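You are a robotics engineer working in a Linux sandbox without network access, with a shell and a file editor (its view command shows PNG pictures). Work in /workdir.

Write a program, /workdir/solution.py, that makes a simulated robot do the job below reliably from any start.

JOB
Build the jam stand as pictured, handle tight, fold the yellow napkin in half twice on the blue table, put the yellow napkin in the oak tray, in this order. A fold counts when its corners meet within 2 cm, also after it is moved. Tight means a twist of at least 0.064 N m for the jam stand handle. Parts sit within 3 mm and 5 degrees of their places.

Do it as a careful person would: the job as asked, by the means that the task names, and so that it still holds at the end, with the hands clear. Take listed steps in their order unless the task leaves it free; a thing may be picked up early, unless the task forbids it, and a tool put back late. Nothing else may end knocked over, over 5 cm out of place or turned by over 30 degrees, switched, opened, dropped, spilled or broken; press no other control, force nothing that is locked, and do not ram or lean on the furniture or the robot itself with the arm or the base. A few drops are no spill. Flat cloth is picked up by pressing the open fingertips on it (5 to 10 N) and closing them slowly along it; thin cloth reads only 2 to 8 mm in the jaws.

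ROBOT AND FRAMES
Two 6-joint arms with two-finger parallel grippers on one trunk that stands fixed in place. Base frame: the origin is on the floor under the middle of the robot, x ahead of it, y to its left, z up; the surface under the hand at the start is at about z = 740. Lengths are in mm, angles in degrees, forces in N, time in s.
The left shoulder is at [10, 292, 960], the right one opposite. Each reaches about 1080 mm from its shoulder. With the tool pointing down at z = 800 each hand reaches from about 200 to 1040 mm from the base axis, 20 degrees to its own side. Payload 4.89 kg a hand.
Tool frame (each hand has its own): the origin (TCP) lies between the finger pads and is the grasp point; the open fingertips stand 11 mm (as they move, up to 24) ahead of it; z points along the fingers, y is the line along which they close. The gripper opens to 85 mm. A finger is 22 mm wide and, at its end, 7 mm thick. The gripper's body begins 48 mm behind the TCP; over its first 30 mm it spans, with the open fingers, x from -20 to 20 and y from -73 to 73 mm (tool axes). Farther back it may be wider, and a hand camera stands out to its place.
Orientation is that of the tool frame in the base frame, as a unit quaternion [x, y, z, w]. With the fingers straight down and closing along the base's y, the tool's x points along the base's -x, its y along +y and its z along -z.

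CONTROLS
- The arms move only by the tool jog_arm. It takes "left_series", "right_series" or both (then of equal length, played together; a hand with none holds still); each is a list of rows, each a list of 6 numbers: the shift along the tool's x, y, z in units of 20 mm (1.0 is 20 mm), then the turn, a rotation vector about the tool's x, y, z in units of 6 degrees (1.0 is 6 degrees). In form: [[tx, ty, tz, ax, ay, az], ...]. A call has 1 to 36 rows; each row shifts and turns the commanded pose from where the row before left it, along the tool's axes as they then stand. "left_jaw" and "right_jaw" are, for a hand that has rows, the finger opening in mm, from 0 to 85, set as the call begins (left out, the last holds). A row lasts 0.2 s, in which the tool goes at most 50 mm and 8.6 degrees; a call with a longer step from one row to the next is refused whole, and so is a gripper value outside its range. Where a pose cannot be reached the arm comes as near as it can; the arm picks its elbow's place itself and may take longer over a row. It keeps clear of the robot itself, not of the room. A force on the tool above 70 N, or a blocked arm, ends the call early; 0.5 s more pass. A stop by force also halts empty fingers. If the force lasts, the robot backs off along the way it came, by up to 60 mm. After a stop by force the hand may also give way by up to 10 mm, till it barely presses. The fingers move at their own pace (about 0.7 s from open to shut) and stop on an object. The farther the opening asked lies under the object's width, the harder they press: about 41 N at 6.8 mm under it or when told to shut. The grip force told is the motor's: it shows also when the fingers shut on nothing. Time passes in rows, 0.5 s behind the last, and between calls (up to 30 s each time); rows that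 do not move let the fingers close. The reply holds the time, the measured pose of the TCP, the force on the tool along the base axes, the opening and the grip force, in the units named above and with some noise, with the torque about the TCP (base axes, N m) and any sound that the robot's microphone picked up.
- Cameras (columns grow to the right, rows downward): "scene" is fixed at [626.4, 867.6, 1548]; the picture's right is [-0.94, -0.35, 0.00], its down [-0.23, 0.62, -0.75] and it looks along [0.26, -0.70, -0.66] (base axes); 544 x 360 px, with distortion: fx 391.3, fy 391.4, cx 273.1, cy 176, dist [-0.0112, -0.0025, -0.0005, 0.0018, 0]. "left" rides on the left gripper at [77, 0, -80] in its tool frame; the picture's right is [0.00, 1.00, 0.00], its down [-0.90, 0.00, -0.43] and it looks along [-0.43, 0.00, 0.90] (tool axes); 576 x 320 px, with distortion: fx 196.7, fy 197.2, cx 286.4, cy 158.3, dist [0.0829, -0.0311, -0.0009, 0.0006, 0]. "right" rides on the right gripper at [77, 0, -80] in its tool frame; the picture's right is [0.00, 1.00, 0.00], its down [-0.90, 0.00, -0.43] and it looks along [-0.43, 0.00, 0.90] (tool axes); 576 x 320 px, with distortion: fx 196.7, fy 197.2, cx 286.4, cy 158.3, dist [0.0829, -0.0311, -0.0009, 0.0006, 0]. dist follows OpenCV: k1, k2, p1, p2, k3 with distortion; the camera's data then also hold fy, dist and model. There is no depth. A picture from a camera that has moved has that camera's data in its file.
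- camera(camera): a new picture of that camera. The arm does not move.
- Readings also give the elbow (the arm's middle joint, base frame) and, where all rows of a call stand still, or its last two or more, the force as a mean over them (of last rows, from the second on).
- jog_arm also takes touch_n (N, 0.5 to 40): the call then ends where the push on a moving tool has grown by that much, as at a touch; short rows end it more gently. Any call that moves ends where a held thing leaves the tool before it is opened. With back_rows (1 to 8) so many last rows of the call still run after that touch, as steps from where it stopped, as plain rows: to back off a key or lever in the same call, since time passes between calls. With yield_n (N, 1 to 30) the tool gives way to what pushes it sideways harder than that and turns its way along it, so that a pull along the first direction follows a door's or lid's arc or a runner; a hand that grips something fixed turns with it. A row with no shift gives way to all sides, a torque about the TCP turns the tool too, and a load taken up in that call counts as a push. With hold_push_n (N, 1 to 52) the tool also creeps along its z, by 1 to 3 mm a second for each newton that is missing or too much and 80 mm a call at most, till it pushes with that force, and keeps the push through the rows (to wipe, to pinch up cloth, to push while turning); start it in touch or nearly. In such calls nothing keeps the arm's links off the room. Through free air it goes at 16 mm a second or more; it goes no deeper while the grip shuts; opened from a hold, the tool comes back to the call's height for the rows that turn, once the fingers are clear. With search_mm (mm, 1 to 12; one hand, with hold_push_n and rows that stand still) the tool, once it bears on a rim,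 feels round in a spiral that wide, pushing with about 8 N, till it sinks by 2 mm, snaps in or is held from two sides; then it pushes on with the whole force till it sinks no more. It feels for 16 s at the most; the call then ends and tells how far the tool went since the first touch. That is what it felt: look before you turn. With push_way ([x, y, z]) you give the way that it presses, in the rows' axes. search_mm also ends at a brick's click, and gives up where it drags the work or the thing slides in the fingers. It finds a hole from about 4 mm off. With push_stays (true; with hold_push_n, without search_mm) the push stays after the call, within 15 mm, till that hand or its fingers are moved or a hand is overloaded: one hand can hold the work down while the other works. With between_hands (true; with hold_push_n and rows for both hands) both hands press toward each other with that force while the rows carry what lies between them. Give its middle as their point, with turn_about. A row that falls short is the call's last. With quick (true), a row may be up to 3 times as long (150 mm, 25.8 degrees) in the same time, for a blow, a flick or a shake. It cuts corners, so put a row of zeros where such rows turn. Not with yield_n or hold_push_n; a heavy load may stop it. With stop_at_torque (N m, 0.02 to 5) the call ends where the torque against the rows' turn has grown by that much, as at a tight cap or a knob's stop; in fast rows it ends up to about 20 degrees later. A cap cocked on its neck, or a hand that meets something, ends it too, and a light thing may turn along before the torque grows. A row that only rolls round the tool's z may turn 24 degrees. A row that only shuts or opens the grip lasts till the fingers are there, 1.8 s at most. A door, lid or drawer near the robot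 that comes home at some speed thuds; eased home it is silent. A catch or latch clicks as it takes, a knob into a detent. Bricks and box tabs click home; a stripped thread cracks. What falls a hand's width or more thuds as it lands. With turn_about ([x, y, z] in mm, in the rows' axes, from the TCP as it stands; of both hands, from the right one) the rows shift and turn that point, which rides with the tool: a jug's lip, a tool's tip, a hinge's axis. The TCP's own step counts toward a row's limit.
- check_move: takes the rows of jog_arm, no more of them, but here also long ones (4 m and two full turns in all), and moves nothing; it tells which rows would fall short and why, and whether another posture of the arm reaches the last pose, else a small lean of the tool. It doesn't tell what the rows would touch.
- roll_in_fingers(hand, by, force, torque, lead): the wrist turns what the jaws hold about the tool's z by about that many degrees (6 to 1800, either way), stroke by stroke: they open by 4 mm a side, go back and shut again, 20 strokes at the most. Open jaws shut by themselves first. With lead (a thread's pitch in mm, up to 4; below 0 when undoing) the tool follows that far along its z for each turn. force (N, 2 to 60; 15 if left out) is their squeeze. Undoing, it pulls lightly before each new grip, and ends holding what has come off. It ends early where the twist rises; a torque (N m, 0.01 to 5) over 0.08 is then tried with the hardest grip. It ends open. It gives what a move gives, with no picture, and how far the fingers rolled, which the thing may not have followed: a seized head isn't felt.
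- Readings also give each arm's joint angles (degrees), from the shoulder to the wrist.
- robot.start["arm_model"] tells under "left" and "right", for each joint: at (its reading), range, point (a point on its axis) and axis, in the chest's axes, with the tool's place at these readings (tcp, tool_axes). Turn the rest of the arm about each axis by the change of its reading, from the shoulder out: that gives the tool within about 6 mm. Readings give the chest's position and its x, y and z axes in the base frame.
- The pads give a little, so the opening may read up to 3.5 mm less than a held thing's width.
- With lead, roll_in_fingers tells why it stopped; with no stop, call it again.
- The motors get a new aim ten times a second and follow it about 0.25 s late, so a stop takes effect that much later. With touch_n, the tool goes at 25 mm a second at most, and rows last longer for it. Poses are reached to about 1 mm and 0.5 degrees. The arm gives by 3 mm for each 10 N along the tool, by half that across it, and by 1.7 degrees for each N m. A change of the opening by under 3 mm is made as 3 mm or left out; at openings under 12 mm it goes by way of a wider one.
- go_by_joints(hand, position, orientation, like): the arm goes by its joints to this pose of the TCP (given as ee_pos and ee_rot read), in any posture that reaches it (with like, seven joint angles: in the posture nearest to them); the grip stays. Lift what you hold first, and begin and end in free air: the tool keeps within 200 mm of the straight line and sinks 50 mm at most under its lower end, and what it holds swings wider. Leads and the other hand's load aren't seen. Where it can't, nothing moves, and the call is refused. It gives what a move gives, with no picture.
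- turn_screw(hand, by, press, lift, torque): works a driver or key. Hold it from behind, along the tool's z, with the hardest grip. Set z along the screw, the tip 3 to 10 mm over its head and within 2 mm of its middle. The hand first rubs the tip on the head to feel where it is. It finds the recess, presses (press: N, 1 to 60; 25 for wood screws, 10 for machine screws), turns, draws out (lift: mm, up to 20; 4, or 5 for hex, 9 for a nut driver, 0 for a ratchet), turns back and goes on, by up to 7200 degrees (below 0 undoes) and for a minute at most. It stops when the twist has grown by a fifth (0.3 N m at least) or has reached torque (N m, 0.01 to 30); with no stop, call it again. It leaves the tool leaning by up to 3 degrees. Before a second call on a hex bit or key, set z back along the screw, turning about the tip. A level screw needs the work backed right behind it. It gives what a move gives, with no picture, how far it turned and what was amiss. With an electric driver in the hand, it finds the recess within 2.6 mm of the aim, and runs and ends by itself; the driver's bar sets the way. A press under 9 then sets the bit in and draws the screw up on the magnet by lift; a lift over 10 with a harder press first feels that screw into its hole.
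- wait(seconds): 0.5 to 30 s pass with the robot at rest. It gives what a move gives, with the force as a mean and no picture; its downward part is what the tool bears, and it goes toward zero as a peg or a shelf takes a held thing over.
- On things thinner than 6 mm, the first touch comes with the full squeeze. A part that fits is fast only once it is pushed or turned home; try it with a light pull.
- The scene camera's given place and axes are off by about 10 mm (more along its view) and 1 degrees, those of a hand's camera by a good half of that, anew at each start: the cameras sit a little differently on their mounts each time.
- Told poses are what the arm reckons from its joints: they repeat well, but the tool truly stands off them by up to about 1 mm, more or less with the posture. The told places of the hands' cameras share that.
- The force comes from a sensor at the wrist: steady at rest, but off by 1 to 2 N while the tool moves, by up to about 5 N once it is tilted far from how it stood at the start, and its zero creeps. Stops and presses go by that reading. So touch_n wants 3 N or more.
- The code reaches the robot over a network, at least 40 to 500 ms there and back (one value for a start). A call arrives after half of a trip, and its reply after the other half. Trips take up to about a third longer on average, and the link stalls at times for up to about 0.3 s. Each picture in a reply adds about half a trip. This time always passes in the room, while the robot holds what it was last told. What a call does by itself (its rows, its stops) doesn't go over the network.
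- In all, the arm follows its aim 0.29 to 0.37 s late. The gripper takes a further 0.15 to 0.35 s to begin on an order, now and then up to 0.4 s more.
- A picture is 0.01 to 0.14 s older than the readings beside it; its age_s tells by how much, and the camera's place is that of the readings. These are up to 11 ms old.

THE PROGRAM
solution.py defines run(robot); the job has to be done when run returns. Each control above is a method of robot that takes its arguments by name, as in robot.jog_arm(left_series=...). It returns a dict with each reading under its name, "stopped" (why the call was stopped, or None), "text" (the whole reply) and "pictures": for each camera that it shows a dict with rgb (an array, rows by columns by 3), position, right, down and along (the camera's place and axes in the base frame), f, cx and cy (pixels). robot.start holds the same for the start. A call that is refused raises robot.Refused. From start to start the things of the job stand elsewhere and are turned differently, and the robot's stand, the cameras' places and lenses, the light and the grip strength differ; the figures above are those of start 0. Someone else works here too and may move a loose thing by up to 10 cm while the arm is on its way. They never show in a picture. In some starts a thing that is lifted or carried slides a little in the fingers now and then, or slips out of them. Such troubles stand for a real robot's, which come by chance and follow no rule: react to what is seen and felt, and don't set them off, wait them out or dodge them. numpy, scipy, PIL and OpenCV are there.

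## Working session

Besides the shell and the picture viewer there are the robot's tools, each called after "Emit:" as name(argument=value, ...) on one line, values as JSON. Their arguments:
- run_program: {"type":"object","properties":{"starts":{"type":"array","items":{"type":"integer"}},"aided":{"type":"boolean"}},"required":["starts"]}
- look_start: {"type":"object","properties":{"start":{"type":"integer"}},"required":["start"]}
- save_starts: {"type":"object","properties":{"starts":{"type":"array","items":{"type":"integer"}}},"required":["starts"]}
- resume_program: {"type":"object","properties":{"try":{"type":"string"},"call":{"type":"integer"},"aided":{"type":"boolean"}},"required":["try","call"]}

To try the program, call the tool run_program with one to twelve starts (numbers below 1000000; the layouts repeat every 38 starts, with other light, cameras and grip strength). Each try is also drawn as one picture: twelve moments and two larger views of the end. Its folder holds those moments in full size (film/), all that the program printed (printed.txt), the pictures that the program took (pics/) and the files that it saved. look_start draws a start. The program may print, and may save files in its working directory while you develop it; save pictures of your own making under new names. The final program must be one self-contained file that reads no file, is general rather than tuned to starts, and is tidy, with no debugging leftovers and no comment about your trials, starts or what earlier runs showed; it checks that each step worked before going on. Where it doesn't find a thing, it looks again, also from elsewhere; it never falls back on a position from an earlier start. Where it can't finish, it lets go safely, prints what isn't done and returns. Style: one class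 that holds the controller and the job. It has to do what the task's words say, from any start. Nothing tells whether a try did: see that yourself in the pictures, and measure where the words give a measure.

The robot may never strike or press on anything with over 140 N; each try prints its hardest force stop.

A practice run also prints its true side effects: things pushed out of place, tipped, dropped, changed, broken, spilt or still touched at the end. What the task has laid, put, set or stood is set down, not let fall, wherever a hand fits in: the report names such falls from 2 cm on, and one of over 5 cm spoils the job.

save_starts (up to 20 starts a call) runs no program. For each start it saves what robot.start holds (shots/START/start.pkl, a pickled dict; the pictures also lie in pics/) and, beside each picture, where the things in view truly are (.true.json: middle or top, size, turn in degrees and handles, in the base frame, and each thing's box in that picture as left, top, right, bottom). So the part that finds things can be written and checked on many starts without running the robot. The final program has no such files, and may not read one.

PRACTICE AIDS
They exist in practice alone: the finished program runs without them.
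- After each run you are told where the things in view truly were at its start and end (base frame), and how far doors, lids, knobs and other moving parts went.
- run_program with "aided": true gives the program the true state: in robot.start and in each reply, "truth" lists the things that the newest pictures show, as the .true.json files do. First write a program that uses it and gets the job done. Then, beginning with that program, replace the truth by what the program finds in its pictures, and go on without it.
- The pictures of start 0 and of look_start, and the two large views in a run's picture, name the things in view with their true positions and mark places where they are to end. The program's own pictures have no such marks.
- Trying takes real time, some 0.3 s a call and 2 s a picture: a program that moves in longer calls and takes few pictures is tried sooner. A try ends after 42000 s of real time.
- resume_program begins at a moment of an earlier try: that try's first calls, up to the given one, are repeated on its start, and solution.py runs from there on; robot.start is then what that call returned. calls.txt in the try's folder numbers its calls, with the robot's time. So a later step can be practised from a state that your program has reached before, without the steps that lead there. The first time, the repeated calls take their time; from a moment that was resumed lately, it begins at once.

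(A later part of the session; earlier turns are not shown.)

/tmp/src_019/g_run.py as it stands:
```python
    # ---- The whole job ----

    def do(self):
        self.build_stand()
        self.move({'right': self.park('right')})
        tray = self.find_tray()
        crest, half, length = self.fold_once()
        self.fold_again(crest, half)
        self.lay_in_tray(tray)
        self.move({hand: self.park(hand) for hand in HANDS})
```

```bash
cd /workdir; cat src/f_napkin.py src/g_run.py src/z_end.py; cat dev/probe.py dev/build.sh; cat dev/h.py
```

```text
    # ---- The napkin ----

    def find_table_edge(self, views):
        """The x of the table's near edge, from the views that were taken above the table."""
        points = self.grid((600, self.napkin.centre[1]), 150, TABLE, 0.5)[:, ::20]
        edges = []
        for view in views:
            blue, seen = self.sample(view, view.colours['table'], points)
            rise = gaussian_filter1d(blue, 4, axis=0, order=1)
            found = [points[i, j, 0] for j, i in enumerate(rise[:450].argmax(0))
                     if seen[max(i - 12, 0):i + 12, j].all() and rise[i, j] > 0.05]
            if len(found) > 8 and view.eye[0] > np.median(found) + 10:
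                edges.append(np.median(found))
        if not edges:
            raise self.Hitch('the edge of the table is not found')
        return np.median(edges)

    def look_at_napkin(self, hand, centre, z=TABLE + 2):
        """The folded napkin, seen from above; from a second place too if it is not all in sight."""
        views = []
        for shift, distance in (((0, 0, 0), 300), ((60, 40 * SIDE[hand], 0), 330)):
            self.go(hand, *self.overlook(hand, np.r_[centre[:2], TABLE] + shift, distance), jaw=85)
            views.append(self.look(hand))
            napkin = self.cloth(views, centre, z)
            if napkin is not None and napkin.whole:
                break
        if napkin is None:
            raise self.Hitch('the napkin is not found')
        return napkin

    def hems(self, napkin, point, yaw):
        """How far from a point the napkin's right and left hem are, along a line that is turned by yaw from y."""
        along, across = ((napkin.points - point[:2]) @ rz(yaw)[:2, :2]).T if napkin else np.zeros((2, 0))
        near = across[abs(along) < 10]
        if len(near) < 200:
            raise self.Hitch('the napkin is not where it should be')
        low, high = np.percentile(near, [2, 98])
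        return low - (high - low) / 48, high + (high - low) / 48

    def pinch_up(self, points, turns):
        """Pinches flat cloth with each hand: gathers it while pressing on it, then shuts on it firmly."""
        hands = HANDS
        for force in (8, 10, 10):
            self.move({hand: [self.by_tips(points[hand] + height * UP, turns[hand], PINCH) for height in (70, 4)]
                       for hand in hands}, jaw=PINCH, step=30)
            self.stay(hands, rows=4, hold_push_n=force)
            self.stay(hands, jaw=7, rows=4, hold_push_n=force)
            self.stay(hands, jaw=0, rows=2)
            self.move({hand: [self.by_tips(points[hand] + 16 * UP, turns[hand])] for hand in hands}, step=8)
            hands = [hand for hand in hands if self.width(hand) < 0.8]
            if not hands:
                return
        raise self.Hitch('the napkin can not be pinched up')

    def take_at_edge(self, y, R, least):
        """Shuts the left hand, from below and above, on all the layers that hang over the table's edge."""
        rim = self.table_edge - 1 - 11 * abs(R[0, 0])
        upper = R[:, 1] * np.sign(R[2, 1]) * 31
        for inward in (0, 2, 4):
            way = ((rim - 56, 18), (rim - 41, -23), (rim + inward, -23), (rim + inward, -14))
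            self.move({'left': [self.by_tips(np.array([x, y, TABLE + z]) + upper, R, 62) for x, z in way]}, jaw=62, step=30)
            self.go('left', *self.by_tips((rim + inward, y, TABLE + 3), R), jaw=0, step=4)
            self.stay(['left'], rows=1)
            if self.width('left') >= least:
                return
            self.stay(['left'], jaw=30)
        raise self.Hitch('the corners of the napkin are not all in the jaws')

    def fold_once(self):
        """Lifts the napkin by its middle line and lays it down doubled, its corners just over the table's edge."""
        views = self.calibrate('left')
        self.napkin = self.cloth(views, self.aim['left'][0])
        self.table_edge = self.find_table_edge(views)
        turns = {hand: rz(-SIDE[hand] * 90) @ DOWN for hand in HANDS}

        def both(x, y, z, yaw=0, tilt=0):
            return {hand: self.by_tips((x, y, TABLE + z) + SIDE[hand] * half * rz(yaw)[:, 1], rz(yaw) @ ry(tilt) @ turns[hand])
                    for hand in HANDS}

        for _ in range(3):
            napkin, half = self.napkin, self.napkin.size[1] / 2 - INSET
            self.move({hand: [both(*napkin.centre[:2], 190, napkin.yaw)[hand]] for hand in HANDS}, jaw=85)
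            views = [self.look(hand) for hand in HANDS]
            self.napkin = self.cloth(views, napkin.centre)
            if self.napkin is None:
                raise self.Hitch('the napkin is not found')
            if apart(self.napkin.centre, napkin.centre) < 8:
                break
        centre, yaw, edge, hang = self.napkin.centre, self.napkin.yaw, self.table_edge, napkin.size[0] / 2 - GATHER
        left, right = (self.hems(self.cloth([view], centre), centre, yaw)[side] for view, side in zip(views, (1, 0)))
        (x, y, _), half = centre + (left + right) / 2 * rz(yaw)[:, 1], (left - right) / 2 - PINCH_INSET
        self.pinch_up({hand: np.array([x, y, TABLE]) + SIDE[hand] * half * rz(yaw)[:, 1] for hand in HANDS},
                      {hand: rz(yaw) @ turns[hand] for hand in HANDS})
        crest = edge - OVERHANG + hang
        for way, step in (([(x, y, hang + 25, yaw), (edge - 27, y, hang + 25)], 25),
                          ([(edge - 27, y, hang - 66), (edge + 23, y, hang - 81, 0, 7), (crest - 76, y, 44, 0, 20),
                            (crest, y, 9, 0, 25)], 15)):
            self.move({hand: [both(*stop)[hand] for stop in way] for hand in HANDS}, step=step)
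            if min(map(self.width, HANDS)) < 0.8:
                raise self.Hitch('the napkin has slipped out')
        self.crest = np.array([[crest, y - half], [crest, y + half]])
        self.stay(['left'], jaw=25)
        p, R = self.aim['left']
        self.move({'left': [(p - 25 * R[:, 2] + 10 * UP, R), (p + 90 * UP, R)]}, step=30)
        self.napkin = self.look_at_napkin('left', (edge + 80, y + 60))
        if self.napkin.size.min() > 0.62 * napkin.size[0]:
            raise self.Hitch('the napkin does not lie doubled')

    def fold_again(self):
        """Turns the right half over onto the left: the left hand leads its corners, the right hand its crease."""
        right, left = self.hems(self.napkin, (self.table_edge + 16, 0), 0)
        start, span, width = right + INSET, left - right - 2 * INSET - 2, self.crest[1, 1] - self.crest[0, 1] - 2
        level, upright = ry(-70) @ rz(-90) @ DOWN, rz(90) @ DOWN
        self.move({'left': [((640, right + 280, 880), ry(-30) @ rz(-60) @ DOWN),
                            ((560, right + 210, 830), ry(-60) @ rz(-90) @ DOWN)]}, jaw=62)
        self.take_at_edge(start, level, 0.8)
        ways = {hand: [] for hand in HANDS}
        for k in range(1, 17):
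            angle = 180 * k / 16
            done = k / 32 + (1 - np.cos(np.radians(angle))) / 4
            z = TABLE + min(200 * np.sqrt(done * (1 - done)) if done < 0.5 else 100, 0.6 * (1 - done) * span)
            ways['left'].append(self.by_tips((self.table_edge - 1 - 2 * done, start + span * done, z + 3 + 11 * done), level @ rz(-angle)))
            ways['right'].append(self.by_tips(np.r_[self.crest[0] + (-10 * min(1, k / 3), width * done), z + 9],
                                              spin((1, -1, 0), 12 * done) @ ry(25 * max(0, 1 - k / 5)) @ rz(-angle) @ upright))
        self.move(ways, step=20)
        for hand, opening, way in (('left', 14, ((-35, 0, 0), (-50, 0, 60))), ('right', 22, ((0, 0, 30), (-40, -60, 100)))):
            self.stay([hand], jaw=opening)
            self.move({hand: [(self.aim[hand][0] + shift, None) for shift in way]}, step=15)
        self.napkin = self.look_at_napkin('right', (self.table_edge + 80, left - 110))
        if self.napkin.size.max() > 0.65 * (left - right):
            raise self.Hitch('the napkin does not lie in quarters')

    def find_tray(self):
        """The tray as the right hand sees it from the side, where it is out of the left hand's way."""
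        for x, y, roll in ((850, 400, 42), (950, 400, 42), (750, 400, 42), (850, 300, 32)):
            self.go('right', *self.overlook('right', (x, y, TABLE), 560, roll), jaw=85)
            found = self.search(self.look('right'), 'tray', (x, y), 250)
            if found:
                return found[0][2]
        raise self.Hitch('the tray is not found')

    def lay_in_tray(self):
        """Takes all four corners together, draws the napkin over the rim and lays it out in the tray."""
        y = self.hems(self.napkin, (self.table_edge + 16, 0), 0)[1] - 2 - INSET
        R = self.aim['left'][1]
        self.find_tray()
        self.go('left', (530, y, 820), R, jaw=50)
        self.take_at_edge(y, R, 2.3)
        raised, start = ry(-45) @ rz(90) @ DOWN, np.array([self.table_edge - 27, y, TABLE])
        self.move({'left': [self.by_tips(start + (0, 15, 30), raised), self.by_tips(start + (0, 60, 70), rz(-30) @ raised)]}, step=15)
        tray = self.find_tray()
        corner, way_in, yaw = shifted(tray, (66, 66, 5))[:3], rz(45 + tray[3])[:, 0], tray[3]
        lean = next((lean for lean in range(0, 45, 2) if self.reaches('left', corner + 32 * UP, ry(-lean) @ rz(yaw) @ DOWN, 38)), 45)
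        R = ry(-lean) @ rz(yaw) @ DOWN
        self.move({'left': [self.by_tips(corner - back * way_in + height * UP, R)
                            for back, height in ((170, 66), (90, 30), (0, 8))]}, step=15)
        self.go('left', *self.by_tips(corner + 11 * UP, R, 14), jaw=14)
        self.stay(['left'], rows=2)
        self.move({'left': [self.by_tips(corner + shift - 30 * R[:, 2], R, 20) for shift in (11 * UP + 8 * way_in, 90 * UP)]}, step=15)
        self.move({'right': self.park('right')})
        self.napkin = self.look_at_napkin('left', tray, TABLE + 8)
        if apart(self.napkin.centre, tray) > 50 or self.napkin.size.max() > 240:
            raise self.Hitch('the napkin does not lie folded inside the tray')
        self.move({'left': self.park('left')})

    # ---- The whole job ----

    def do(self):
        steps = {'building the jam stand': self.build_stand, 'the first fold': self.fold_once,
                 'the second fold': self.fold_again, 'laying the napkin in the tray': self.lay_in_tray}
        for done, step in enumerate(steps.values()):
            try:
                step()
            except self.Hitch as hitch:
                self.recover()
                print(f'Not done: {", ".join(list(steps)[done:])} ({hitch}).')
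                return
        print('The jam stand is built, and the napkin lies folded in the tray.')

def run(robot):
    Job(robot).do()


# ======== development probe ========
import pickle, traceback, sys, copy
np.set_printoptions(precision=1, suppress=True, linewidth=220)
LOG = open('log.txt', 'w', buffering=1)
def log(*a): print(*a, file=LOG)
NAMES = dict(base='jam stand base', block='spoon block', lid='jam pot lid', marmalade='marmalade pot', raspberry='raspberry jam pot', handle='jam stand handle', tray='napkin tray', spoon='jam spoon')
NAMES.update({'lying ' + k: v for k, v in NAMES.items()})
def callers():
    f, out = sys._getframe(2), []
    while f:
        if f.f_code.co_name not in ('send', 'jog', 'move', 'go', 'stay', 'persist', 'do', 'run', 'build_stand', '<listcomp>', 'look') and isinstance(f.f_locals.get('self'), Job): out.append(f.f_code.co_name)
        f = f.f_back
    out = [x for i, x in enumerate(out) if i == 0 or x != out[i-1]]
    return '<'.join(out[:3])
class Probe(Job):
    n = 0; truth = []; calls = 0
    def send(self, control, hands, **a):
        self.calls += 1
        try: Job.send(self, control, hands, **a)
        except self.Hitch as e: self.calls -= 1; log('REFUSED', callers(), e); raise
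        l = self.reply
        extra = [x for x in l['text'].split('\n') if not x.startswith(('left_', 'right_', 'chest', 'time_s', 'left joints', 'right joints', 'stopped'))]
        for h in hands:
            log(self.calls, h[0].upper(), l['time_s'], callers(), l[h+'_ee_pos'], 'F', l.get(h+'_mean force', l[h+'_force']), 'w', l[h+'_width'], l[h+'_gripper_force'], (l['stopped'] or '').replace('\n', ' ')[:110], extra or '')
    def look(self, hand):
        got = self.robot.camera(camera=hand); self.calls += 1; self.truth = got.get('truth') or []
        d = dict(got['pictures'][hand]); d['reply'] = {k: v for k, v in self.reply.items() if k != 'pictures'}; d['truth'] = self.truth
        view = self.make_view(hand, got['pictures'][hand])
        d['state'] = copy.deepcopy({k: getattr(self, k) for k in ('mounting', 'blue', 'loose', 'riders', 'held', 'table_edge')})
        pickle.dump(d, open('p%03d_%s_%s.pkl' % (self.calls, hand, callers().replace('<', '-')), 'wb'))
        log(self.calls, 'LOOK', hand, callers())
        for t in self.truth:
            if t['name'] == 'yellow napkin' and self.table_edge:
                c = np.array(t['own_corners']); log('   NAP spread %.0f' % max(np.linalg.norm(a-b) for a in c for b in c), 'AD %.0f BC %.0f' % (np.linalg.norm(c[0]-c[3]), np.linalg.norm(c[1]-c[2])), c.astype(int).tolist(), t['top_z'])
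        return view
    def true(self, name, place):
        T = [t for t in self.truth if t['name'] == NAMES[name]]
        if not T: return ''
        t = min(T, key=lambda t: apart(t.get('centre', t.get('top')), place))
        return 'off %s yaw %.1f z %s tilt %s' % (place[:2] - t.get('centre', t.get('top'))[:2], wrap(place[3] - t['yaw'] - 90, 90 if name == 'tray' else 180), t.get('foot_top_z'), t.get('tilt'))
    def refine(self, view, name, guess, **o):
        r = Job.refine(self, view, name, guess, **o)
        if sys._getframe(1).f_code.co_name != 'search' and 'survey' not in callers().split('<')[0]: log('   FIT', name, r[0], 'moved', r[0] - guess, 'sight %.2f match %.2f' % r[1:], self.true(name, r[0]))
        return r
    def survey(self, *a):
        v = Job.survey(self, *a)
        for n, ps in self.loose.items():
            for p in ps: log('   AT', n, p, self.true(n, p))
        return v
    def cloth(self, *a, **k):
        r = Job.cloth(self, *a, **k); log('   CLOTH', r and (r.centre, round(r.yaw, 1), r.size, r.whole)); return r
    def solve_mounting(self, *a):
        r = Job.solve_mounting(self, *a); log('   MOUNT', r); return r
    def touch_down(self, *a, **k):
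        r = Job.touch_down(self, *a, **k); log('   TOUCH %.1f' % r); return r
    def note_seated(self, view, carrier, seat):
        Job.note_seated(self, view, carrier, seat); log('   SITS', carrier, seat, seat in self.riders[carrier])
    def find_tray(self):
        r = Job.find_tray(self); log('   TRAY', r, self.true('tray', r)); return r
    def lying_grip(self, name, place):
        r = Job.lying_grip(self, name, place); log('   PLAN', name, place, r.direct, r.roll, round(r.cost)); return r
    def recover(self):
        log('HITCH', repr(sys.exc_info()[1])); Job.recover(self)
def run(robot):
    j = Probe(robot)
    try: j.do()
    except Exception: log('FAILED', traceback.format_exc()); print(traceback.format_exc()[-600:])
    log('END', j.reply['time_s'])
#!/bin/bash
cd /workdir
if [ "$1" = final ]; then cat src/*.py > solution.py; else cat src/[a-y]_*.py dev/probe.py > solution.py; fi
python -m py_compile solution.py && wc -l solution.py
"""offline harness"""
import sys, pickle, glob, numpy as np, os
sys.path.insert(0,'/workdir/dev')
np.set_printoptions(precision=2, suppress=True, linewidth=200)
src=''.join(open(f).read() for f in sorted(glob.glob('/workdir/src/[a-y]_*.py')))
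exec(compile(src,'job','exec'), globals())
FIX=pickle.load(open('/workdir/dev/fix.pkl','rb'))
class _R:
    start=pickle.load(open('/workdir/shots/0/start.pkl','rb'))
class Off(Job):
    def __init__(s): Job.__init__(s,_R)
    def load(s,f):
        d=pickle.load(open(f,'rb')); h=os.path.basename(f).split('_')[1]; s.reply=d['reply']
        for k,v in d.get('state',{}).items(): s.loose.update(v) if k=='loose' else setattr(s,k,v)
        v=s.make_view(h,d); v.truth=d.get('truth') or []; v.reply=d['reply']; return v
def job(s):
    j=Off(); j.mounting={h:FIX[s,h] for h in HANDS}; j.load(f'/workdir/runs/017_start{s}/p01_right_cal.pkl'); j.load(f'/workdir/runs/017_start{s}/p09_left_cal.pkl'); return j
NAMES = dict(base='jam stand base', block='spoon block', lid='jam pot lid', marmalade='marmalade pot', raspberry='raspberry jam pot', handle='jam stand handle', tray='napkin tray', spoon='jam spoon')
NAMES.update({'lying ' + k: v for k, v in NAMES.items()})
def true(T,k):
    out=[]
    for t in T:
        if t['name']==NAMES[k]:
            if k.startswith('lying')!=(t.get('tilt',0)>45): continue
            c=t.get('centre',t.get('top')); z=740 if k=='tray' or k.startswith('lying') else t['foot_top_z'][0]
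            out.append(np.r_[c[:2],z,t['yaw']+90])
    return out
def draw(j,v,items,scale=3):
    im=cv2.resize(v.rgb.astype(np.uint8),None,fx=scale,fy=scale,interpolation=cv2.INTER_CUBIC)
    for n,p in items:
        for u in j.project(v,j.outline(v,j.placed(SHAPES[n].bodies,p))[0]): cv2.circle(im,tuple(int(x) for x in (u+.5)*scale),1,(0,255,0),-1)
    cs,_=cv2.findContours(np.uint8(~v.free),0,1); cv2.drawContours(im,[c*scale for c in cs],-1,(255,0,255),1)
    return im
```

```bash
cd /workdir; ls runs | tail -40 | tr '\n' ' '; echo; grep -n -E "take_at_edge|fold_again|NAP|CLOTH" runs/023_start20/log.txt | cut -c1-220 | tail -40; cat dev/x3.py dev/vars.py dev/which.py dev/xs3.sh
```

```text
021_start53 021_start54 021_start55 021_start56 021_start57 021_start58 021_start59 021_start60 021_start61 021_start62 021_start77 021_start78 022_start0 022_start1 022_start10 022_start11 022_start2 022_start3 022_start4 022_start5 022_start6 022_start7 022_start8 022_start9 023_start12 023_start13 023_start14 023_start15 023_start16 023_start17 023_start18 023_start19 023_start20 023_start21 023_start22 023_start23 025_start1 025_start111 025_start18 025_start37 
5:   CLOTH (array([829.1,  19.4, 742. ]), 6.5, array([367., 355.]), np.False_)
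21:   CLOTH (array([836.6,  19.9, 742. ]), 6.3, array([359.1, 344. ]), np.False_)
34:   CLOTH (array([836.2,  24.9, 742. ]), 6.3, array([356.4, 345.8]), np.True_)
38:   NAP spread 502 AD 357 BC 358 [[637, 177, 741], [679, -172, 741], [1034, -129, 741], [991, 221, 741]] 751.0
40:   NAP spread 502 AD 357 BC 358 [[637, 177, 741], [679, -172, 741], [1034, -129, 741], [991, 221, 741]] 751.0
41:   CLOTH (array([836.1,  27. , 742. ]), 6.6, array([353.7, 344.9]), np.False_)
42:   CLOTH (array([836.6,  28.9, 742. ]), 7.2, array([351.3, 341.8]), np.False_)
43:   CLOTH (array([836.9,  24.7, 742. ]), 6.7, array([350.6, 348.3]), np.False_)
63:   NAP spread 360 AD 2 BC 8 [[588, 205, 740], [586, -153, 741], [587, -155, 733], [587, 203, 739]] 761.0
64:   CLOTH (array([683. ,  25.5, 742. ]), 0.0, array([160.6, 350. ]), np.True_)
65:41 L 76.7 fold_again [560.0, 58.9, 829.4] F [1.3, -3.0, 0.7] w 62.4 0.1  
66:42 L 80.0 take_at_edge<fold_again [593.9, -137.4, 759.2] F [-4.9, -3.8, -6.6] w 63.7 4.7  
67:43 L 81.9 take_at_edge<fold_again [577.1, -136.8, 750.2] F [-5.4, -2.5, -5.7] w 2.3 43.0  
68:44 L 82.8 take_at_edge<fold_again [577.1, -136.8, 750.2] F [-5.73, -2.36, -5.3] w 2.3 42.7  
69:45 L 90.3 fold_again [583.3, 187.4, 763.8] F [18.2, -1.5, 0.4] w 2.1 42.6  
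70:45 R 90.3 fold_again [730.3, 179.5, 774.7] F [-16.2, -2.6, 1.0] w 2.1 39.9  
71:46 L 92.7 fold_again [586.6, 188.3, 764.3] F [3.12, -3.45, 0.4] w 14.0 0.1  
72:47 L 95.2 fold_again [527.4, 186.8, 823.5] F [1.7, -4.2, -0.4] w 14.0 0.2  
73:48 R 96.9 fold_again [736.0, 178.2, 774.0] F [-0.12, 0.3, -0.27] w 22.1 0.1  
74:49 R 99.8 fold_again [696.3, 118.5, 874.4] F [0.0, 0.9, -0.8] w 22.1 0.1  
75:50 R 103.1 look_at_napkin<fold_again [733.3, 92.6, 954.1] F [-0.3, 0.4, 0.5] w 85.3 0.0  
76:51 LOOK right look_at_napkin<fold_again
77:   NAP spread 87 AD 2 BC 45 [[588, 208, 741], [650, 267, 741], [612, 242, 741], [588, 206, 740]] 777.0
78:   CLOTH (array([692.2, 157.8, 742. ]), -0.9, array([177.5, 197.7]), np.True_)
81:   NAP spread 87 AD 2 BC 45 [[588, 208, 741], [650, 267, 741], [612, 242, 741], [588, 206, 740]] 777.0
84:55 L 109.3 take_at_edge<lay_in_tray [594.1, 225.1, 759.5] F [-2.9, -3.4, -4.6] w 62.9 3.7  
85:56 L 111.2 take_at_edge<lay_in_tray [578.4, 224.7, 752.4] F [1.5, -3.2, -0.2] w 0.0 34.4  
86:57 L 112.1 take_at_edge<lay_in_tray [578.5, 224.7, 752.5] F [1.71, -3.41, -0.04] w 0.0 34.5  
87:58 L 114.0 take_at_edge<lay_in_tray [578.5, 224.7, 752.5] F [1.77, -3.56, -0.06] w 29.9 0.0  
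88:59 L 116.3 take_at_edge<lay_in_tray [594.7, 225.1, 756.8] F [-8.9, -2.8, -10.1] w 64.0 8.2  
89:60 L 118.2 take_at_edge<lay_in_tray [581.2, 225.0, 754.3] F [2.0, -3.7, -0.4] w 0.0 32.6  
90:61 L 119.1 take_at_edge<lay_in_tray [581.1, 225.1, 754.2] F [1.7, -3.73, -0.2] w 0.0 33.5  
91:62 L 121.0 take_at_edge<lay_in_tray [581.1, 225.1, 754.2] F [1.2, -3.74, 0.41] w 29.9 0.0  
92:63 L 123.3 take_at_edge<lay_in_tray [595.3, 224.4, 756.2] F [-12.3, -3.6, -13.9] w 64.5 10.8  
93:64 L 125.2 take_at_edge<lay_in_tray [584.6, 224.9, 754.8] F [1.0, -3.3, -0.3] w 0.0 34.0 stopped in row 6 (left hand): the held thing left the tool; the commanded pose is now the measured one 
class Exp(Probe):
    def build_stand(self):
        v = VARS[which(self.robot)]; log('VAR', v); globals().update(v)
        self.calibrate('right')
    def pinch_up(self, points, turns):
        Job.pinch_up(self, points, turns)
        mid=np.array([835.25,24.25,0]); ex=unit([354.5,43.5,0]); ey=np.array([-ex[1],ex[0],0])
        log('GOT', [(round((points[h] - mid) @ ex, 1), round((points[h] - mid) @ ey, 1), self.width(h)) for h in HANDS], round(self.table_edge, 1))
def run(robot):
    j = Exp(robot)
    try: j.do()
    except Exception: log('FAILED', traceback.format_exc()); print(traceback.format_exc()[-300:])
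    log('END', j.reply['time_s'])
VARS = {s: dict(PINCH_INSET=a) for s, a in zip(range(12, 24), (7,10,13)*4)}
STARTS = {0: (554.7, 82.4), 1: (542.6, 140.2), 2: (706.5, 256.8), 3: (622.7, 186.1), 4: (577.7, 197.0), 5: (536.0, 163.5), 6: (610.4, 135.9), 7: (587.1, 142.1), 8: (551.0, 103.2), 9: (616.3, 210.7), 10: (545.3, 130.1), 11: (642.8, 183.2), 12: (550.8, 105.9), 13: (551.9, 98.2), 14: (540.4, 145.5), 15: (533.1, 172.2), 16: (674.0, 182.8), 17: (553.6, 86.8), 18: (615.3, 127.4), 19: (647.2, 140.7), 20: (551.6, 102.4), 21: (662.3, 221.1), 22: (554.8, 79.8), 23: (601.2, 160.9), 24: (542.6, 141.5), 25: (542.2, 142.6), 26: (537.6, 158.5), 27: (651.0, 225.2), 28: (591.9, 147.5), 29: (540.2, 149.1), 30: (531.4, 178.0), 31: (625.5, 185.0), 32: (606.2, 134.3), 33: (537.1, 162.5), 34: (639.0, 101.0), 35: (551.9, 95.0), 36: (580.5, 181.2), 37: (668.8, 233.5), 38: (535.7, 165.2), 39: (548.6, 116.7)}
def which(robot):
    p = robot.start["left_ee_pos"]; return min(STARTS, key=lambda k: abs(STARTS[k][0]-p[0]) + abs(STARTS[k][1]-p[1]))
for d in $(ls -d runs/$1_* | sort -t t -k3 -n); do echo "== ${d#*start} $(grep VAR $d/log.txt | cut -c5- | tr -d "' ") $(grep GOT $d/log.txt | sed 's/np.float64//g' | tr -d '()' | cut -c5-) W $(grep take_at_edge $d/log.txt | grep -v 'w 6' | sed 's/.*w //' | cut -d' ' -f1 | tr '\n' ' ') $(grep HITCH $d/log.txt)"; grep NAP $d/log.txt | grep -v 'spread 502' | uniq | cut -c15-120; done
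```

```bash
cd /workdir; for d in runs/023_start*; do echo $d; grep -E "take_at_edge| fold_again" $d/log.txt | cut -c1-150 | head -6; done
```

```text
runs/023_start12
41 L 92.7 fold_again [559.7, 54.9, 830.2] F [-2.6, 0.2, -1.6] w 62.4 0.1  
42 L 96.3 take_at_edge<fold_again [593.8, -142.0, 760.7] F [-3.3, 0.6, -1.9] w 62.4 0.3  
43 L 98.6 take_at_edge<fold_again [578.5, -141.6, 751.7] F [-2.7, 0.0, -1.6] w 1.9 44.0  
44 L 99.8 take_at_edge<fold_again [578.5, -141.6, 751.8] F [-2.66, 0.1, -1.72] w 1.9 43.5  
45 L 107.8 fold_again [575.7, 180.2, 762.2] F [-3.0, -0.1, -1.8] w 1.9 43.8  
45 R 107.8 fold_again [735.0, 183.1, 774.4] F [-0.5, -0.8, -0.1] w 1.9 33.5  
runs/023_start13
41 L 82.5 fold_again [559.8, 55.2, 830.4] F [0.7, 0.0, -0.3] w 62.4 0.0  
42 L 85.9 take_at_edge<fold_again [594.7, -140.3, 761.8] F [-1.6, -1.0, -1.6] w 62.8 1.4  
43 L 87.9 take_at_edge<fold_again [579.5, -139.4, 752.0] F [-0.2, -0.6, 1.7] w 2.0 35.7  
44 L 88.9 take_at_edge<fold_again [579.5, -139.4, 752.0] F [-0.38, -0.55, 1.72] w 2.0 35.3  
45 L 96.6 fold_again [576.0, 184.4, 762.0] F [0.1, 0.1, -0.8] w 2.0 36.2  
45 R 96.6 fold_again [734.2, 180.0, 772.7] F [0.2, -0.6, 0.4] w 2.0 35.8  
runs/023_start14
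41 L 89.0 fold_again [559.9, 55.2, 829.8] F [2.2, -1.0, -3.4] w 62.4 0.0  
42 L 92.5 take_at_edge<fold_again [593.7, -141.9, 761.5] F [-0.5, -1.4, -5.2] w 62.8 1.7  
43 L 94.6 take_at_edge<fold_again [577.4, -140.8, 751.0] F [2.3, -0.4, -3.9] w 2.0 41.8  
44 L 95.7 take_at_edge<fold_again [577.3, -140.8, 751.0] F [2.29, -0.57, -3.99] w 2.0 42.0  
45 L 103.2 fold_again [574.5, 183.9, 762.5] F [1.8, -0.8, -4.1] w 2.0 42.2  
45 R 103.2 fold_again [732.9, 175.0, 773.3] F [-0.1, -0.2, -1.1] w 2.0 33.5  
runs/023_start15
41 L 82.2 fold_again [560.7, 51.1, 830.3] F [0.7, 1.6, 0.1] w 62.4 0.0  
42 L 85.6 take_at_edge<fold_again [592.7, -143.0, 761.1] F [0.2, 1.2, 0.0] w 62.4 0.1  
43 L 87.6 take_at_edge<fold_again [576.3, -143.1, 751.2] F [1.1, 1.1, 0.1] w 1.9 41.9  
44 L 88.7 take_at_edge<fold_again [576.3, -143.0, 751.2] F [1.08, 1.25, 0.47] w 1.9 41.5  
45 L 96.3 fold_again [574.5, 182.5, 764.3] F [1.1, 0.8, 0.4] w 1.9 42.1  
45 R 96.3 fold_again [734.5, 183.4, 773.1] F [-0.3, -1.1, 1.4] w 1.6 41.8  
runs/023_start16
41 L 75.0 fold_again [558.9, 55.0, 830.1] F [-0.6, 1.4, 3.0] w 61.9 0.1  
42 L 78.2 take_at_edge<fold_again [594.5, -140.2, 760.5] F [-3.3, 2.1, -0.6] w 62.6 2.1  
43 L 80.1 take_at_edge<fold_again [579.0, -140.1, 752.9] F [-3.4, 1.4, 4.1] w 2.0 40.2  
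44 L 81.0 take_at_edge<fold_again [579.0, -140.1, 752.9] F [-3.46, 1.39, 4.06] w 2.0 39.5  
45 L 88.5 fold_again [577.1, 184.4, 761.5] F [0.1, 2.5, 2.1] w 2.0 39.0  
45 R 88.5 fold_again [736.1, 180.0, 772.5] F [-0.4, -0.1, 0.9] w 2.0 29.0  
runs/023_start17
41 L 81.6 fold_again [560.2, 56.3, 829.1] F [2.1, -1.6, 0.4] w 62.4 0.0  
42 L 85.0 take_at_edge<fold_again [591.9, -139.9, 761.9] F [2.4, -1.4, 0.2] w 62.4 0.0  
43 L 87.0 take_at_edge<fold_again [577.2, -139.1, 751.9] F [4.6, -1.0, 2.6] w 2.1 31.9  
44 L 88.0 take_at_edge<fold_again [577.2, -139.1, 751.8] F [4.67, -1.1, 2.7] w 2.1 31.4  
45 L 95.6 fold_again [573.9, 186.4, 763.2] F [2.6, -2.0, 0.9] w 2.1 31.8  
45 R 95.6 fold_again [733.8, 179.2, 773.0] F [-0.1, -0.5, 0.0] w 2.1 20.4  
runs/023_start18
runs/023_start19
41 L 86.9 fold_again [559.9, 54.8, 830.5] F [1.9, -3.7, 1.0] w 62.4 0.0  
42 L 90.4 take_at_edge<fold_again [592.9, -141.0, 762.5] F [1.5, -4.8, 0.9] w 62.4 0.1  
43 L 92.6 take_at_edge<fold_again [576.9, -139.5, 751.0] F [2.1, -4.6, 1.0] w 1.9 43.2  
44 L 93.7 take_at_edge<fold_again [576.9, -139.6, 751.1] F [2.17, -4.79, 0.95] w 1.9 42.2  
45 L 101.2 fold_again [573.6, 183.9, 763.8] F [1.7, -4.8, 1.1] w 1.9 42.3  
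45 R 101.2 fold_again [732.9, 181.4, 773.1] F [0.6, 0.4, 0.7] w 1.9 29.7  
runs/023_start20
41 L 76.7 fold_again [560.0, 58.9, 829.4] F [1.3, -3.0, 0.7] w 62.4 0.1  
42 L 80.0 take_at_edge<fold_again [593.9, -137.4, 759.2] F [-4.9, -3.8, -6.6] w 63.7 4.7  
43 L 81.9 take_at_edge<fold_again [577.1, -136.8, 750.2] F [-5.4, -2.5, -5.7] w 2.3 43.0  
44 L 82.8 take_at_edge<fold_again [577.1, -136.8, 750.2] F [-5.73, -2.36, -5.3] w 2.3 42.7  
45 L 90.3 fold_again [583.3, 187.4, 763.8] F [18.2, -1.5, 0.4] w 2.1 42.6  
45 R 90.3 fold_again [730.3, 179.5, 774.7] F [-16.2, -2.6, 1.0] w 2.1 39.9  
runs/023_start21
41 L 78.3 fold_again [559.9, 54.4, 829.9] F [-1.9, 0.9, 0.7] w 62.4 0.0  
42 L 81.6 take_at_edge<fold_again [593.3, -142.5, 762.8] F [-1.5, 2.0, 0.0] w 62.4 0.1  
43 L 83.7 take_at_edge<fold_again [577.0, -141.7, 752.2] F [0.7, 1.1, 2.2] w 1.9 33.5  
44 L 84.7 take_at_edge<fold_again [577.0, -141.7, 752.2] F [0.88, 1.21, 2.4] w 1.9 32.6  
45 L 92.2 fold_again [575.5, 184.3, 763.1] F [1.3, 0.8, -0.2] w 1.9 32.7  
45 R 92.2 fold_again [733.2, 185.0, 774.0] F [-4.0, -0.9, 3.9] w 1.9 30.2  
runs/023_start22
41 L 81.9 fold_again [559.4, 56.9, 829.9] F [2.4, 3.1, -1.7] w 62.4 0.1  
42 L 85.4 take_at_edge<fold_again [594.5, -138.6, 761.1] F [1.7, 3.1, -2.6] w 62.4 1.1  
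43 L 87.4 take_at_edge<fold_again [578.4, -138.4, 751.6] F [4.2, 3.5, 0.4] w 2.0 36.8  
44 L 88.4 take_at_edge<fold_again [578.4, -138.5, 751.6] F [4.46, 3.81, 0.39] w 2.0 36.5  
45 L 96.1 fold_again [575.1, 186.2, 762.9] F [3.8, 2.5, -1.4] w 2.0 36.6  
45 R 96.1 fold_again [735.1, 181.3, 772.3] F [0.4, -2.0, -0.2] w 2.0 32.3  
runs/023_start23
41 L 83.2 fold_again [560.3, 52.8, 830.4] F [-1.3, 1.3, -0.4] w 62.5 0.0  
42 L 86.7 take_at_edge<fold_again [593.0, -141.0, 761.5] F [-1.9, 1.5, -0.9] w 62.5 0.1  
43 L 88.7 take_at_edge<fold_again [577.0, -140.9, 751.1] F [-1.1, 1.6, -0.2] w 1.9 43.0  
44 L 89.8 take_at_edge<fold_again [577.1, -140.8, 751.3] F [-1.1, 1.76, -0.28] w 1.9 42.7  
45 L 97.3 fold_again [575.2, 184.5, 762.7] F [-1.9, 1.3, -1.4] w 1.9 42.9  
45 R 97.3 fold_again [732.9, 177.2, 774.4] F [0.0, -0.1, 1.1] w 1.9 40.2  
```

```bash
cd /workdir; ls runs/023_start20 runs/023_start20/film; sed -n 42,64p runs/023_start20/log.txt | cut -c1-200; cat dev/mont.py
```

```text
runs/023_start20:
calls.txt
film
film.png
log.txt
p002_right_calibrate.pkl
p004_right_calibrate.pkl
p006_right_calibrate.pkl
p008_right_calibrate.pkl
p010_right_calibrate.pkl
p012_right_calibrate.pkl
p015_left_calibrate-fold_once.pkl
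p017_left_calibrate-fold_once.pkl
p019_left_calibrate-fold_once.pkl
p021_left_calibrate-fold_once.pkl
p023_left_calibrate-fold_once.pkl
p025_left_calibrate-fold_once.pkl
p028_left_fold_once.pkl
p029_right_fold_once.pkl
p040_left_look_at_napkin-fold_once.pkl
p051_right_look_at_napkin-fold_again.pkl
p053_right_find_tray-lay_in_tray.pkl
pics
printed.txt
solution.py

runs/023_start20/film:
00_0s.png
01_10s.png
02_23s.png
03_33s.png
04_45s.png
05_60s.png
06_72s.png
07_90s.png
08_103s.png
09_116s.png
10_130s.png
11_138s.png
   CLOTH (array([836.6,  28.9, 742. ]), 7.2, array([351.3, 341.8]), np.False_)
   CLOTH (array([836.9,  24.7, 742. ]), 6.7, array([350.6, 348.3]), np.False_)
30 L 48.5 pinch_up<fold_once [818.3, 182.8, 766.5] F [0.2, 0.3, 0.7] w 41.6 0.0  
30 R 48.5 pinch_up<fold_once [855.0, -133.1, 766.0] F [-0.2, 0.3, 0.3] w 42.4 0.1  
31 L 50.0 pinch_up<fold_once [818.6, 182.8, 762.8] F [-0.6, 0.69, 5.43] w 42.1 0.6  
31 R 50.0 pinch_up<fold_once [855.3, -133.0, 763.0] F [-1.18, 0.21, 5.83] w 42.9 1.2  
32 L 52.7 pinch_up<fold_once [819.1, 182.6, 764.8] F [-0.41, 0.48, 8.02] w 6.5 0.0  
32 R 52.7 pinch_up<fold_once [855.5, -133.1, 765.2] F [0.46, -0.26, 8.23] w 6.5 0.1  
33 L 54.2 pinch_up<fold_once [818.7, 182.7, 764.6] F [0.27, 0.15, 7.55] w 2.1 40.2  
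33 R 54.2 pinch_up<fold_once [855.0, -133.3, 765.0] F [-0.03, 0.14, 6.76] w 2.1 39.9  
34 L 55.7 pinch_up<fold_once [817.7, 183.4, 778.8] F [0.2, -0.2, -0.2] w 2.1 39.7  
34 R 55.7 pinch_up<fold_once [854.9, -133.5, 778.2] F [-0.1, 0.1, -0.3] w 2.1 39.9  
GOT [(np.float64(2.2), np.float64(159.7), 2.1), (np.float64(0.1), np.float64(-159.0), 2.1)] 603.0
35 L 60.4 fold_once [575.2, 183.1, 950.7] F [0.1, 0.4, 0.3] w 2.1 40.1  
35 R 60.4 fold_once [575.5, -136.4, 951.8] F [0.3, 0.4, -0.3] w 2.1 39.9  
36 L 65.7 fold_once [760.3, 183.7, 771.3] F [-0.8, 1.1, -0.1] w 2.1 40.3  
36 R 65.7 fold_once [758.9, -133.9, 770.1] F [0.8, -0.1, 1.9] w 2.1 39.9  
37 L 67.4 fold_once [760.3, 183.6, 771.2] F [-0.78, 0.91, -0.08] w 24.7 0.0  
38 L 69.1 fold_once [760.7, 183.4, 860.9] F [-0.3, 0.9, -0.9] w 24.7 0.2  
39 L 72.4 look_at_napkin<fold_once [748.0, 84.7, 949.9] F [0.1, 1.0, -0.5] w 85.3 0.1  
40 LOOK left look_at_napkin<fold_once
   NAP spread 360 AD 2 BC 8 [[588, 205, 740], [586, -153, 741], [587, -155, 733], [587, 203, 739]] 761.0
   CLOTH (array([683. ,  25.5, 742. ]), 0.0, array([160.6, 350. ]), np.True_)
import sys, pickle, numpy as np, cv2
from PIL import Image
def rd(f):
    if f.endswith('.pkl'): return pickle.load(open(f,'rb'))['rgb']
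    return np.array(Image.open(f).convert('RGB'))
def mont(ims, out, cols=2, scale=1.5, labels=None):
    ims=[cv2.resize(np.ascontiguousarray(i),None,fx=scale,fy=scale,interpolation=cv2.INTER_CUBIC) if scale!=1 else i.copy() for i in ims]
    H=max(i.shape[0] for i in ims); W=max(i.shape[1] for i in ims)
    rows=-(-len(ims)//cols); c=np.zeros((rows*H,cols*W,3),np.uint8)
    for k,i in enumerate(ims):
        if i.ndim==2: i=np.dstack([i]*3)
        if labels: i=np.ascontiguousarray(i); cv2.putText(i,labels[k],(3,14),0,0.45,(255,255,0),1)
        c[k//cols*H:k//cols*H+i.shape[0],k%cols*W:k%cols*W+i.shape[1]]=i
    Image.fromarray(c).save(out)
if __name__=='__main__':
    out,cols,scale=sys.argv[1],int(sys.argv[2]),float(sys.argv[3])
    mont([rd(f) for f in sys.argv[4:]],out,cols,scale,[f.split('/')[-1][:-4] for f in sys.argv[4:]])
```

```bash
cd /workdir; python dev/mont.py view/a.png 2 1.5 runs/023_start20/p040*.pkl runs/023_start20/p051*.pkl runs/023_start20/film/07_90s.png runs/023_start20/film/08_103s.png
```

```text
(no output)
```

View /workdir/view/a.png

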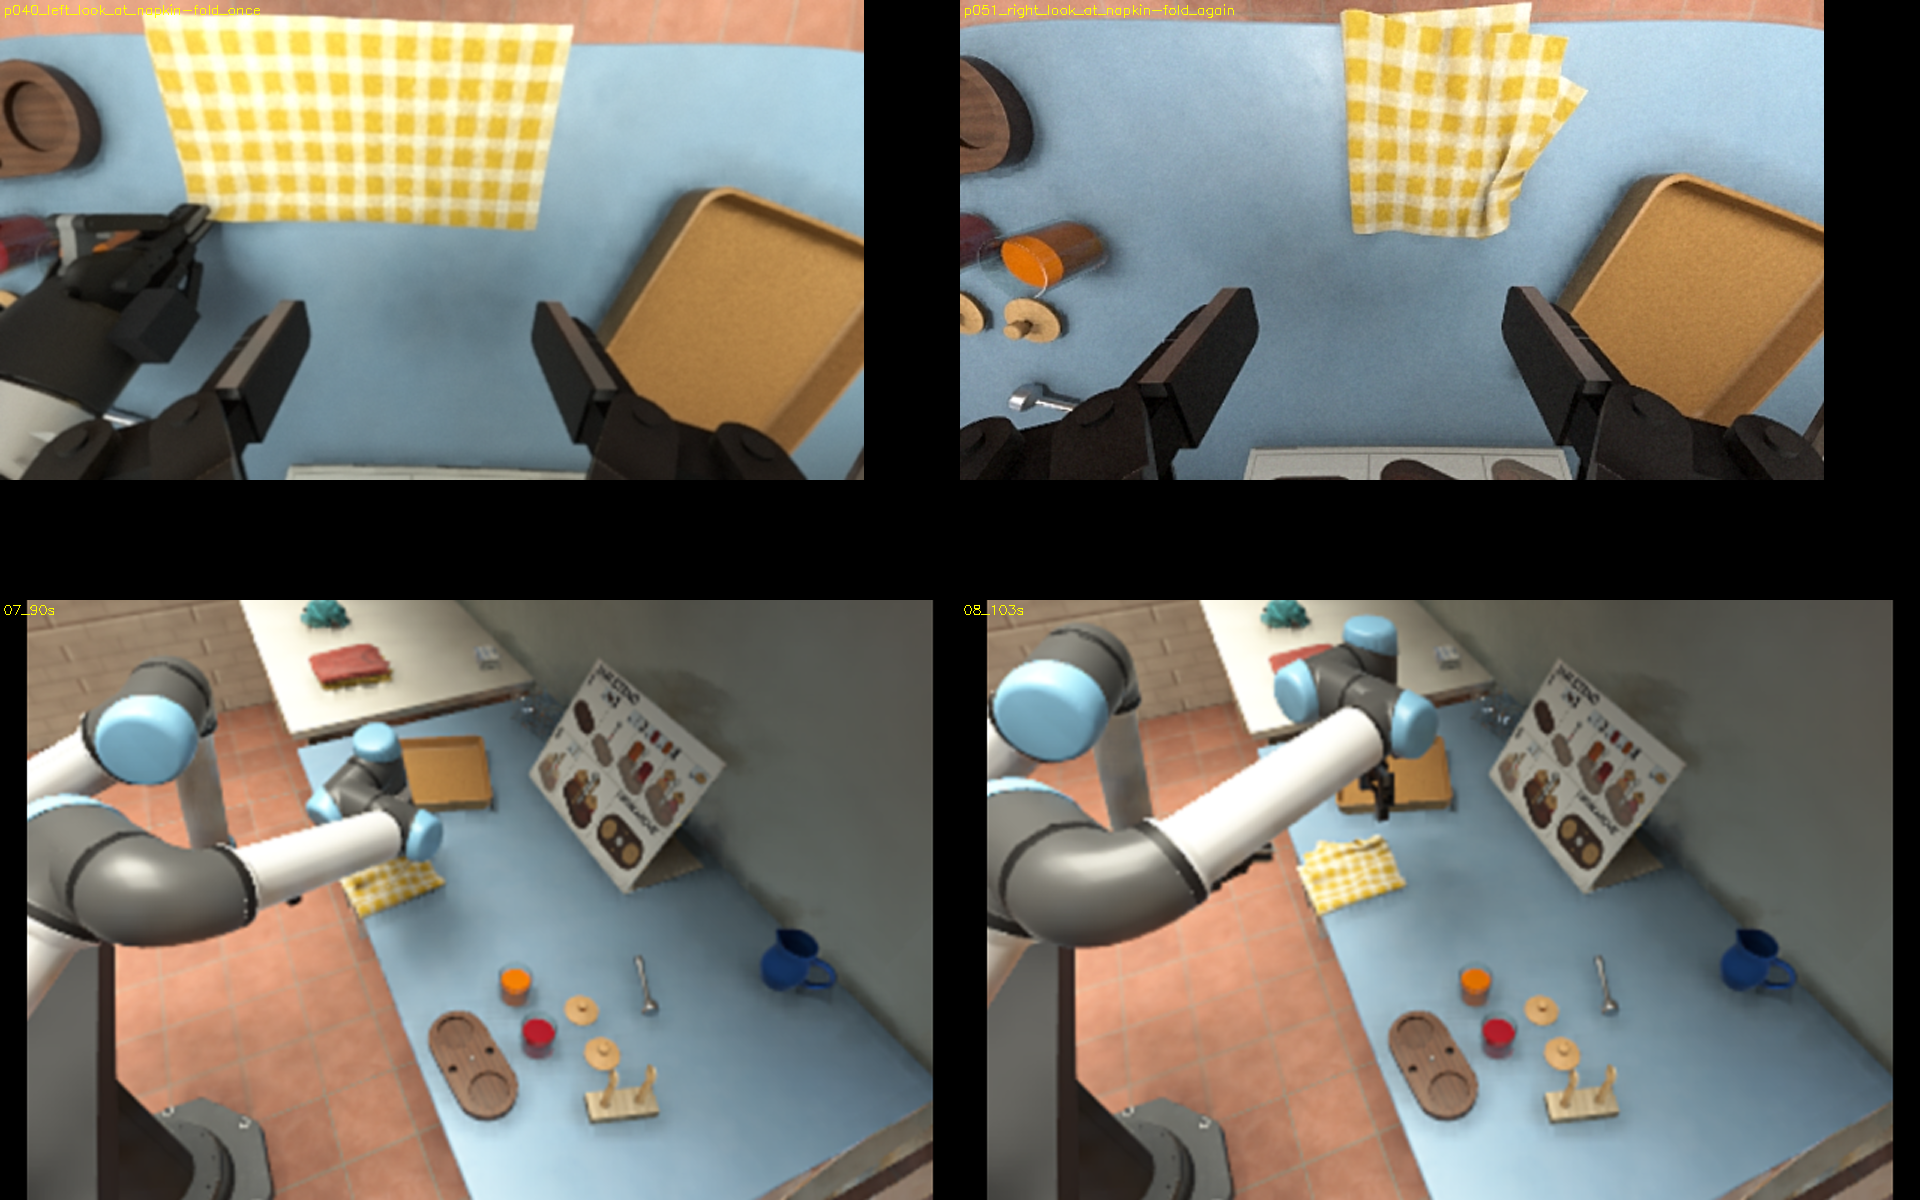

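```bash
cd /workdir; ls runs/025_start18 | tr '\n' ' '; cat dev/v16.py; python dev/mont.py view/a.png 3 1.1 runs/025_start18/p017*.pkl runs/025_start18/p019*.pkl runs/025_start18/p025*.pkl runs/025_start111/p017*.pkl runs/025_start111/p019*.pkl runs/025_start111/p025*.pkl runs/025_start37/p017*.pkl runs/025_start37/p019*.pkl runs/025_start37/p025*.pkl runs/025_start18/p04[01]*.pkl runs/025_start111/p041*.pkl
```

```text
calls.txt film film.png log.txt p002_right_.pkl p004_right_.pkl p006_right_.pkl p008_right_.pkl p010_right_.pkl p012_right_.pkl p014_right_.pkl p015_right_.pkl p017_right_.pkl p019_right_.pkl p021_right_.pkl p023_right_.pkl p025_right_.pkl p027_left_.pkl p029_left_.pkl p031_left_.pkl p033_left_.pkl p035_left_.pkl p037_left_.pkl p040_left_.pkl p041_right_.pkl pics printed.txt solution.py from h import *
import time
M={}
for d in sorted(glob.glob('../runs/025_*')+glob.glob('../runs/021_*')+glob.glob('../runs/023_*')):
  for h in HANDS:
    fs=sorted(glob.glob(f'{d}/p*_{h}_calibrate*.pkl') or glob.glob(f'{d}/p*_{h}_.pkl'))[:6]
    if len(fs)<6: continue
    j=Off(); vs=[]
    for f in fs:
        p=pickle.load(open(f,'rb')); j.reply=p['reply']; vs.append(j.make_view(h,p))
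    n=j.cloth(vs[:1],(830,0)); t=time.process_time()
    e=j.solve_mounting(vs,n.centre if n else np.array([835,24,742.])); t=time.process_time()-t
    m=j.cloth(vs,(830,0)); M[d[8:],h]=(e,j.blue[h])
    print(d[8:],h[0],j.blue[h],n and n.centre[:2].round(),e,m and (m.centre[:2].round(1),m.size.round()),round(t,1))
pickle.dump(M,open('mounts.pkl','wb'))
```

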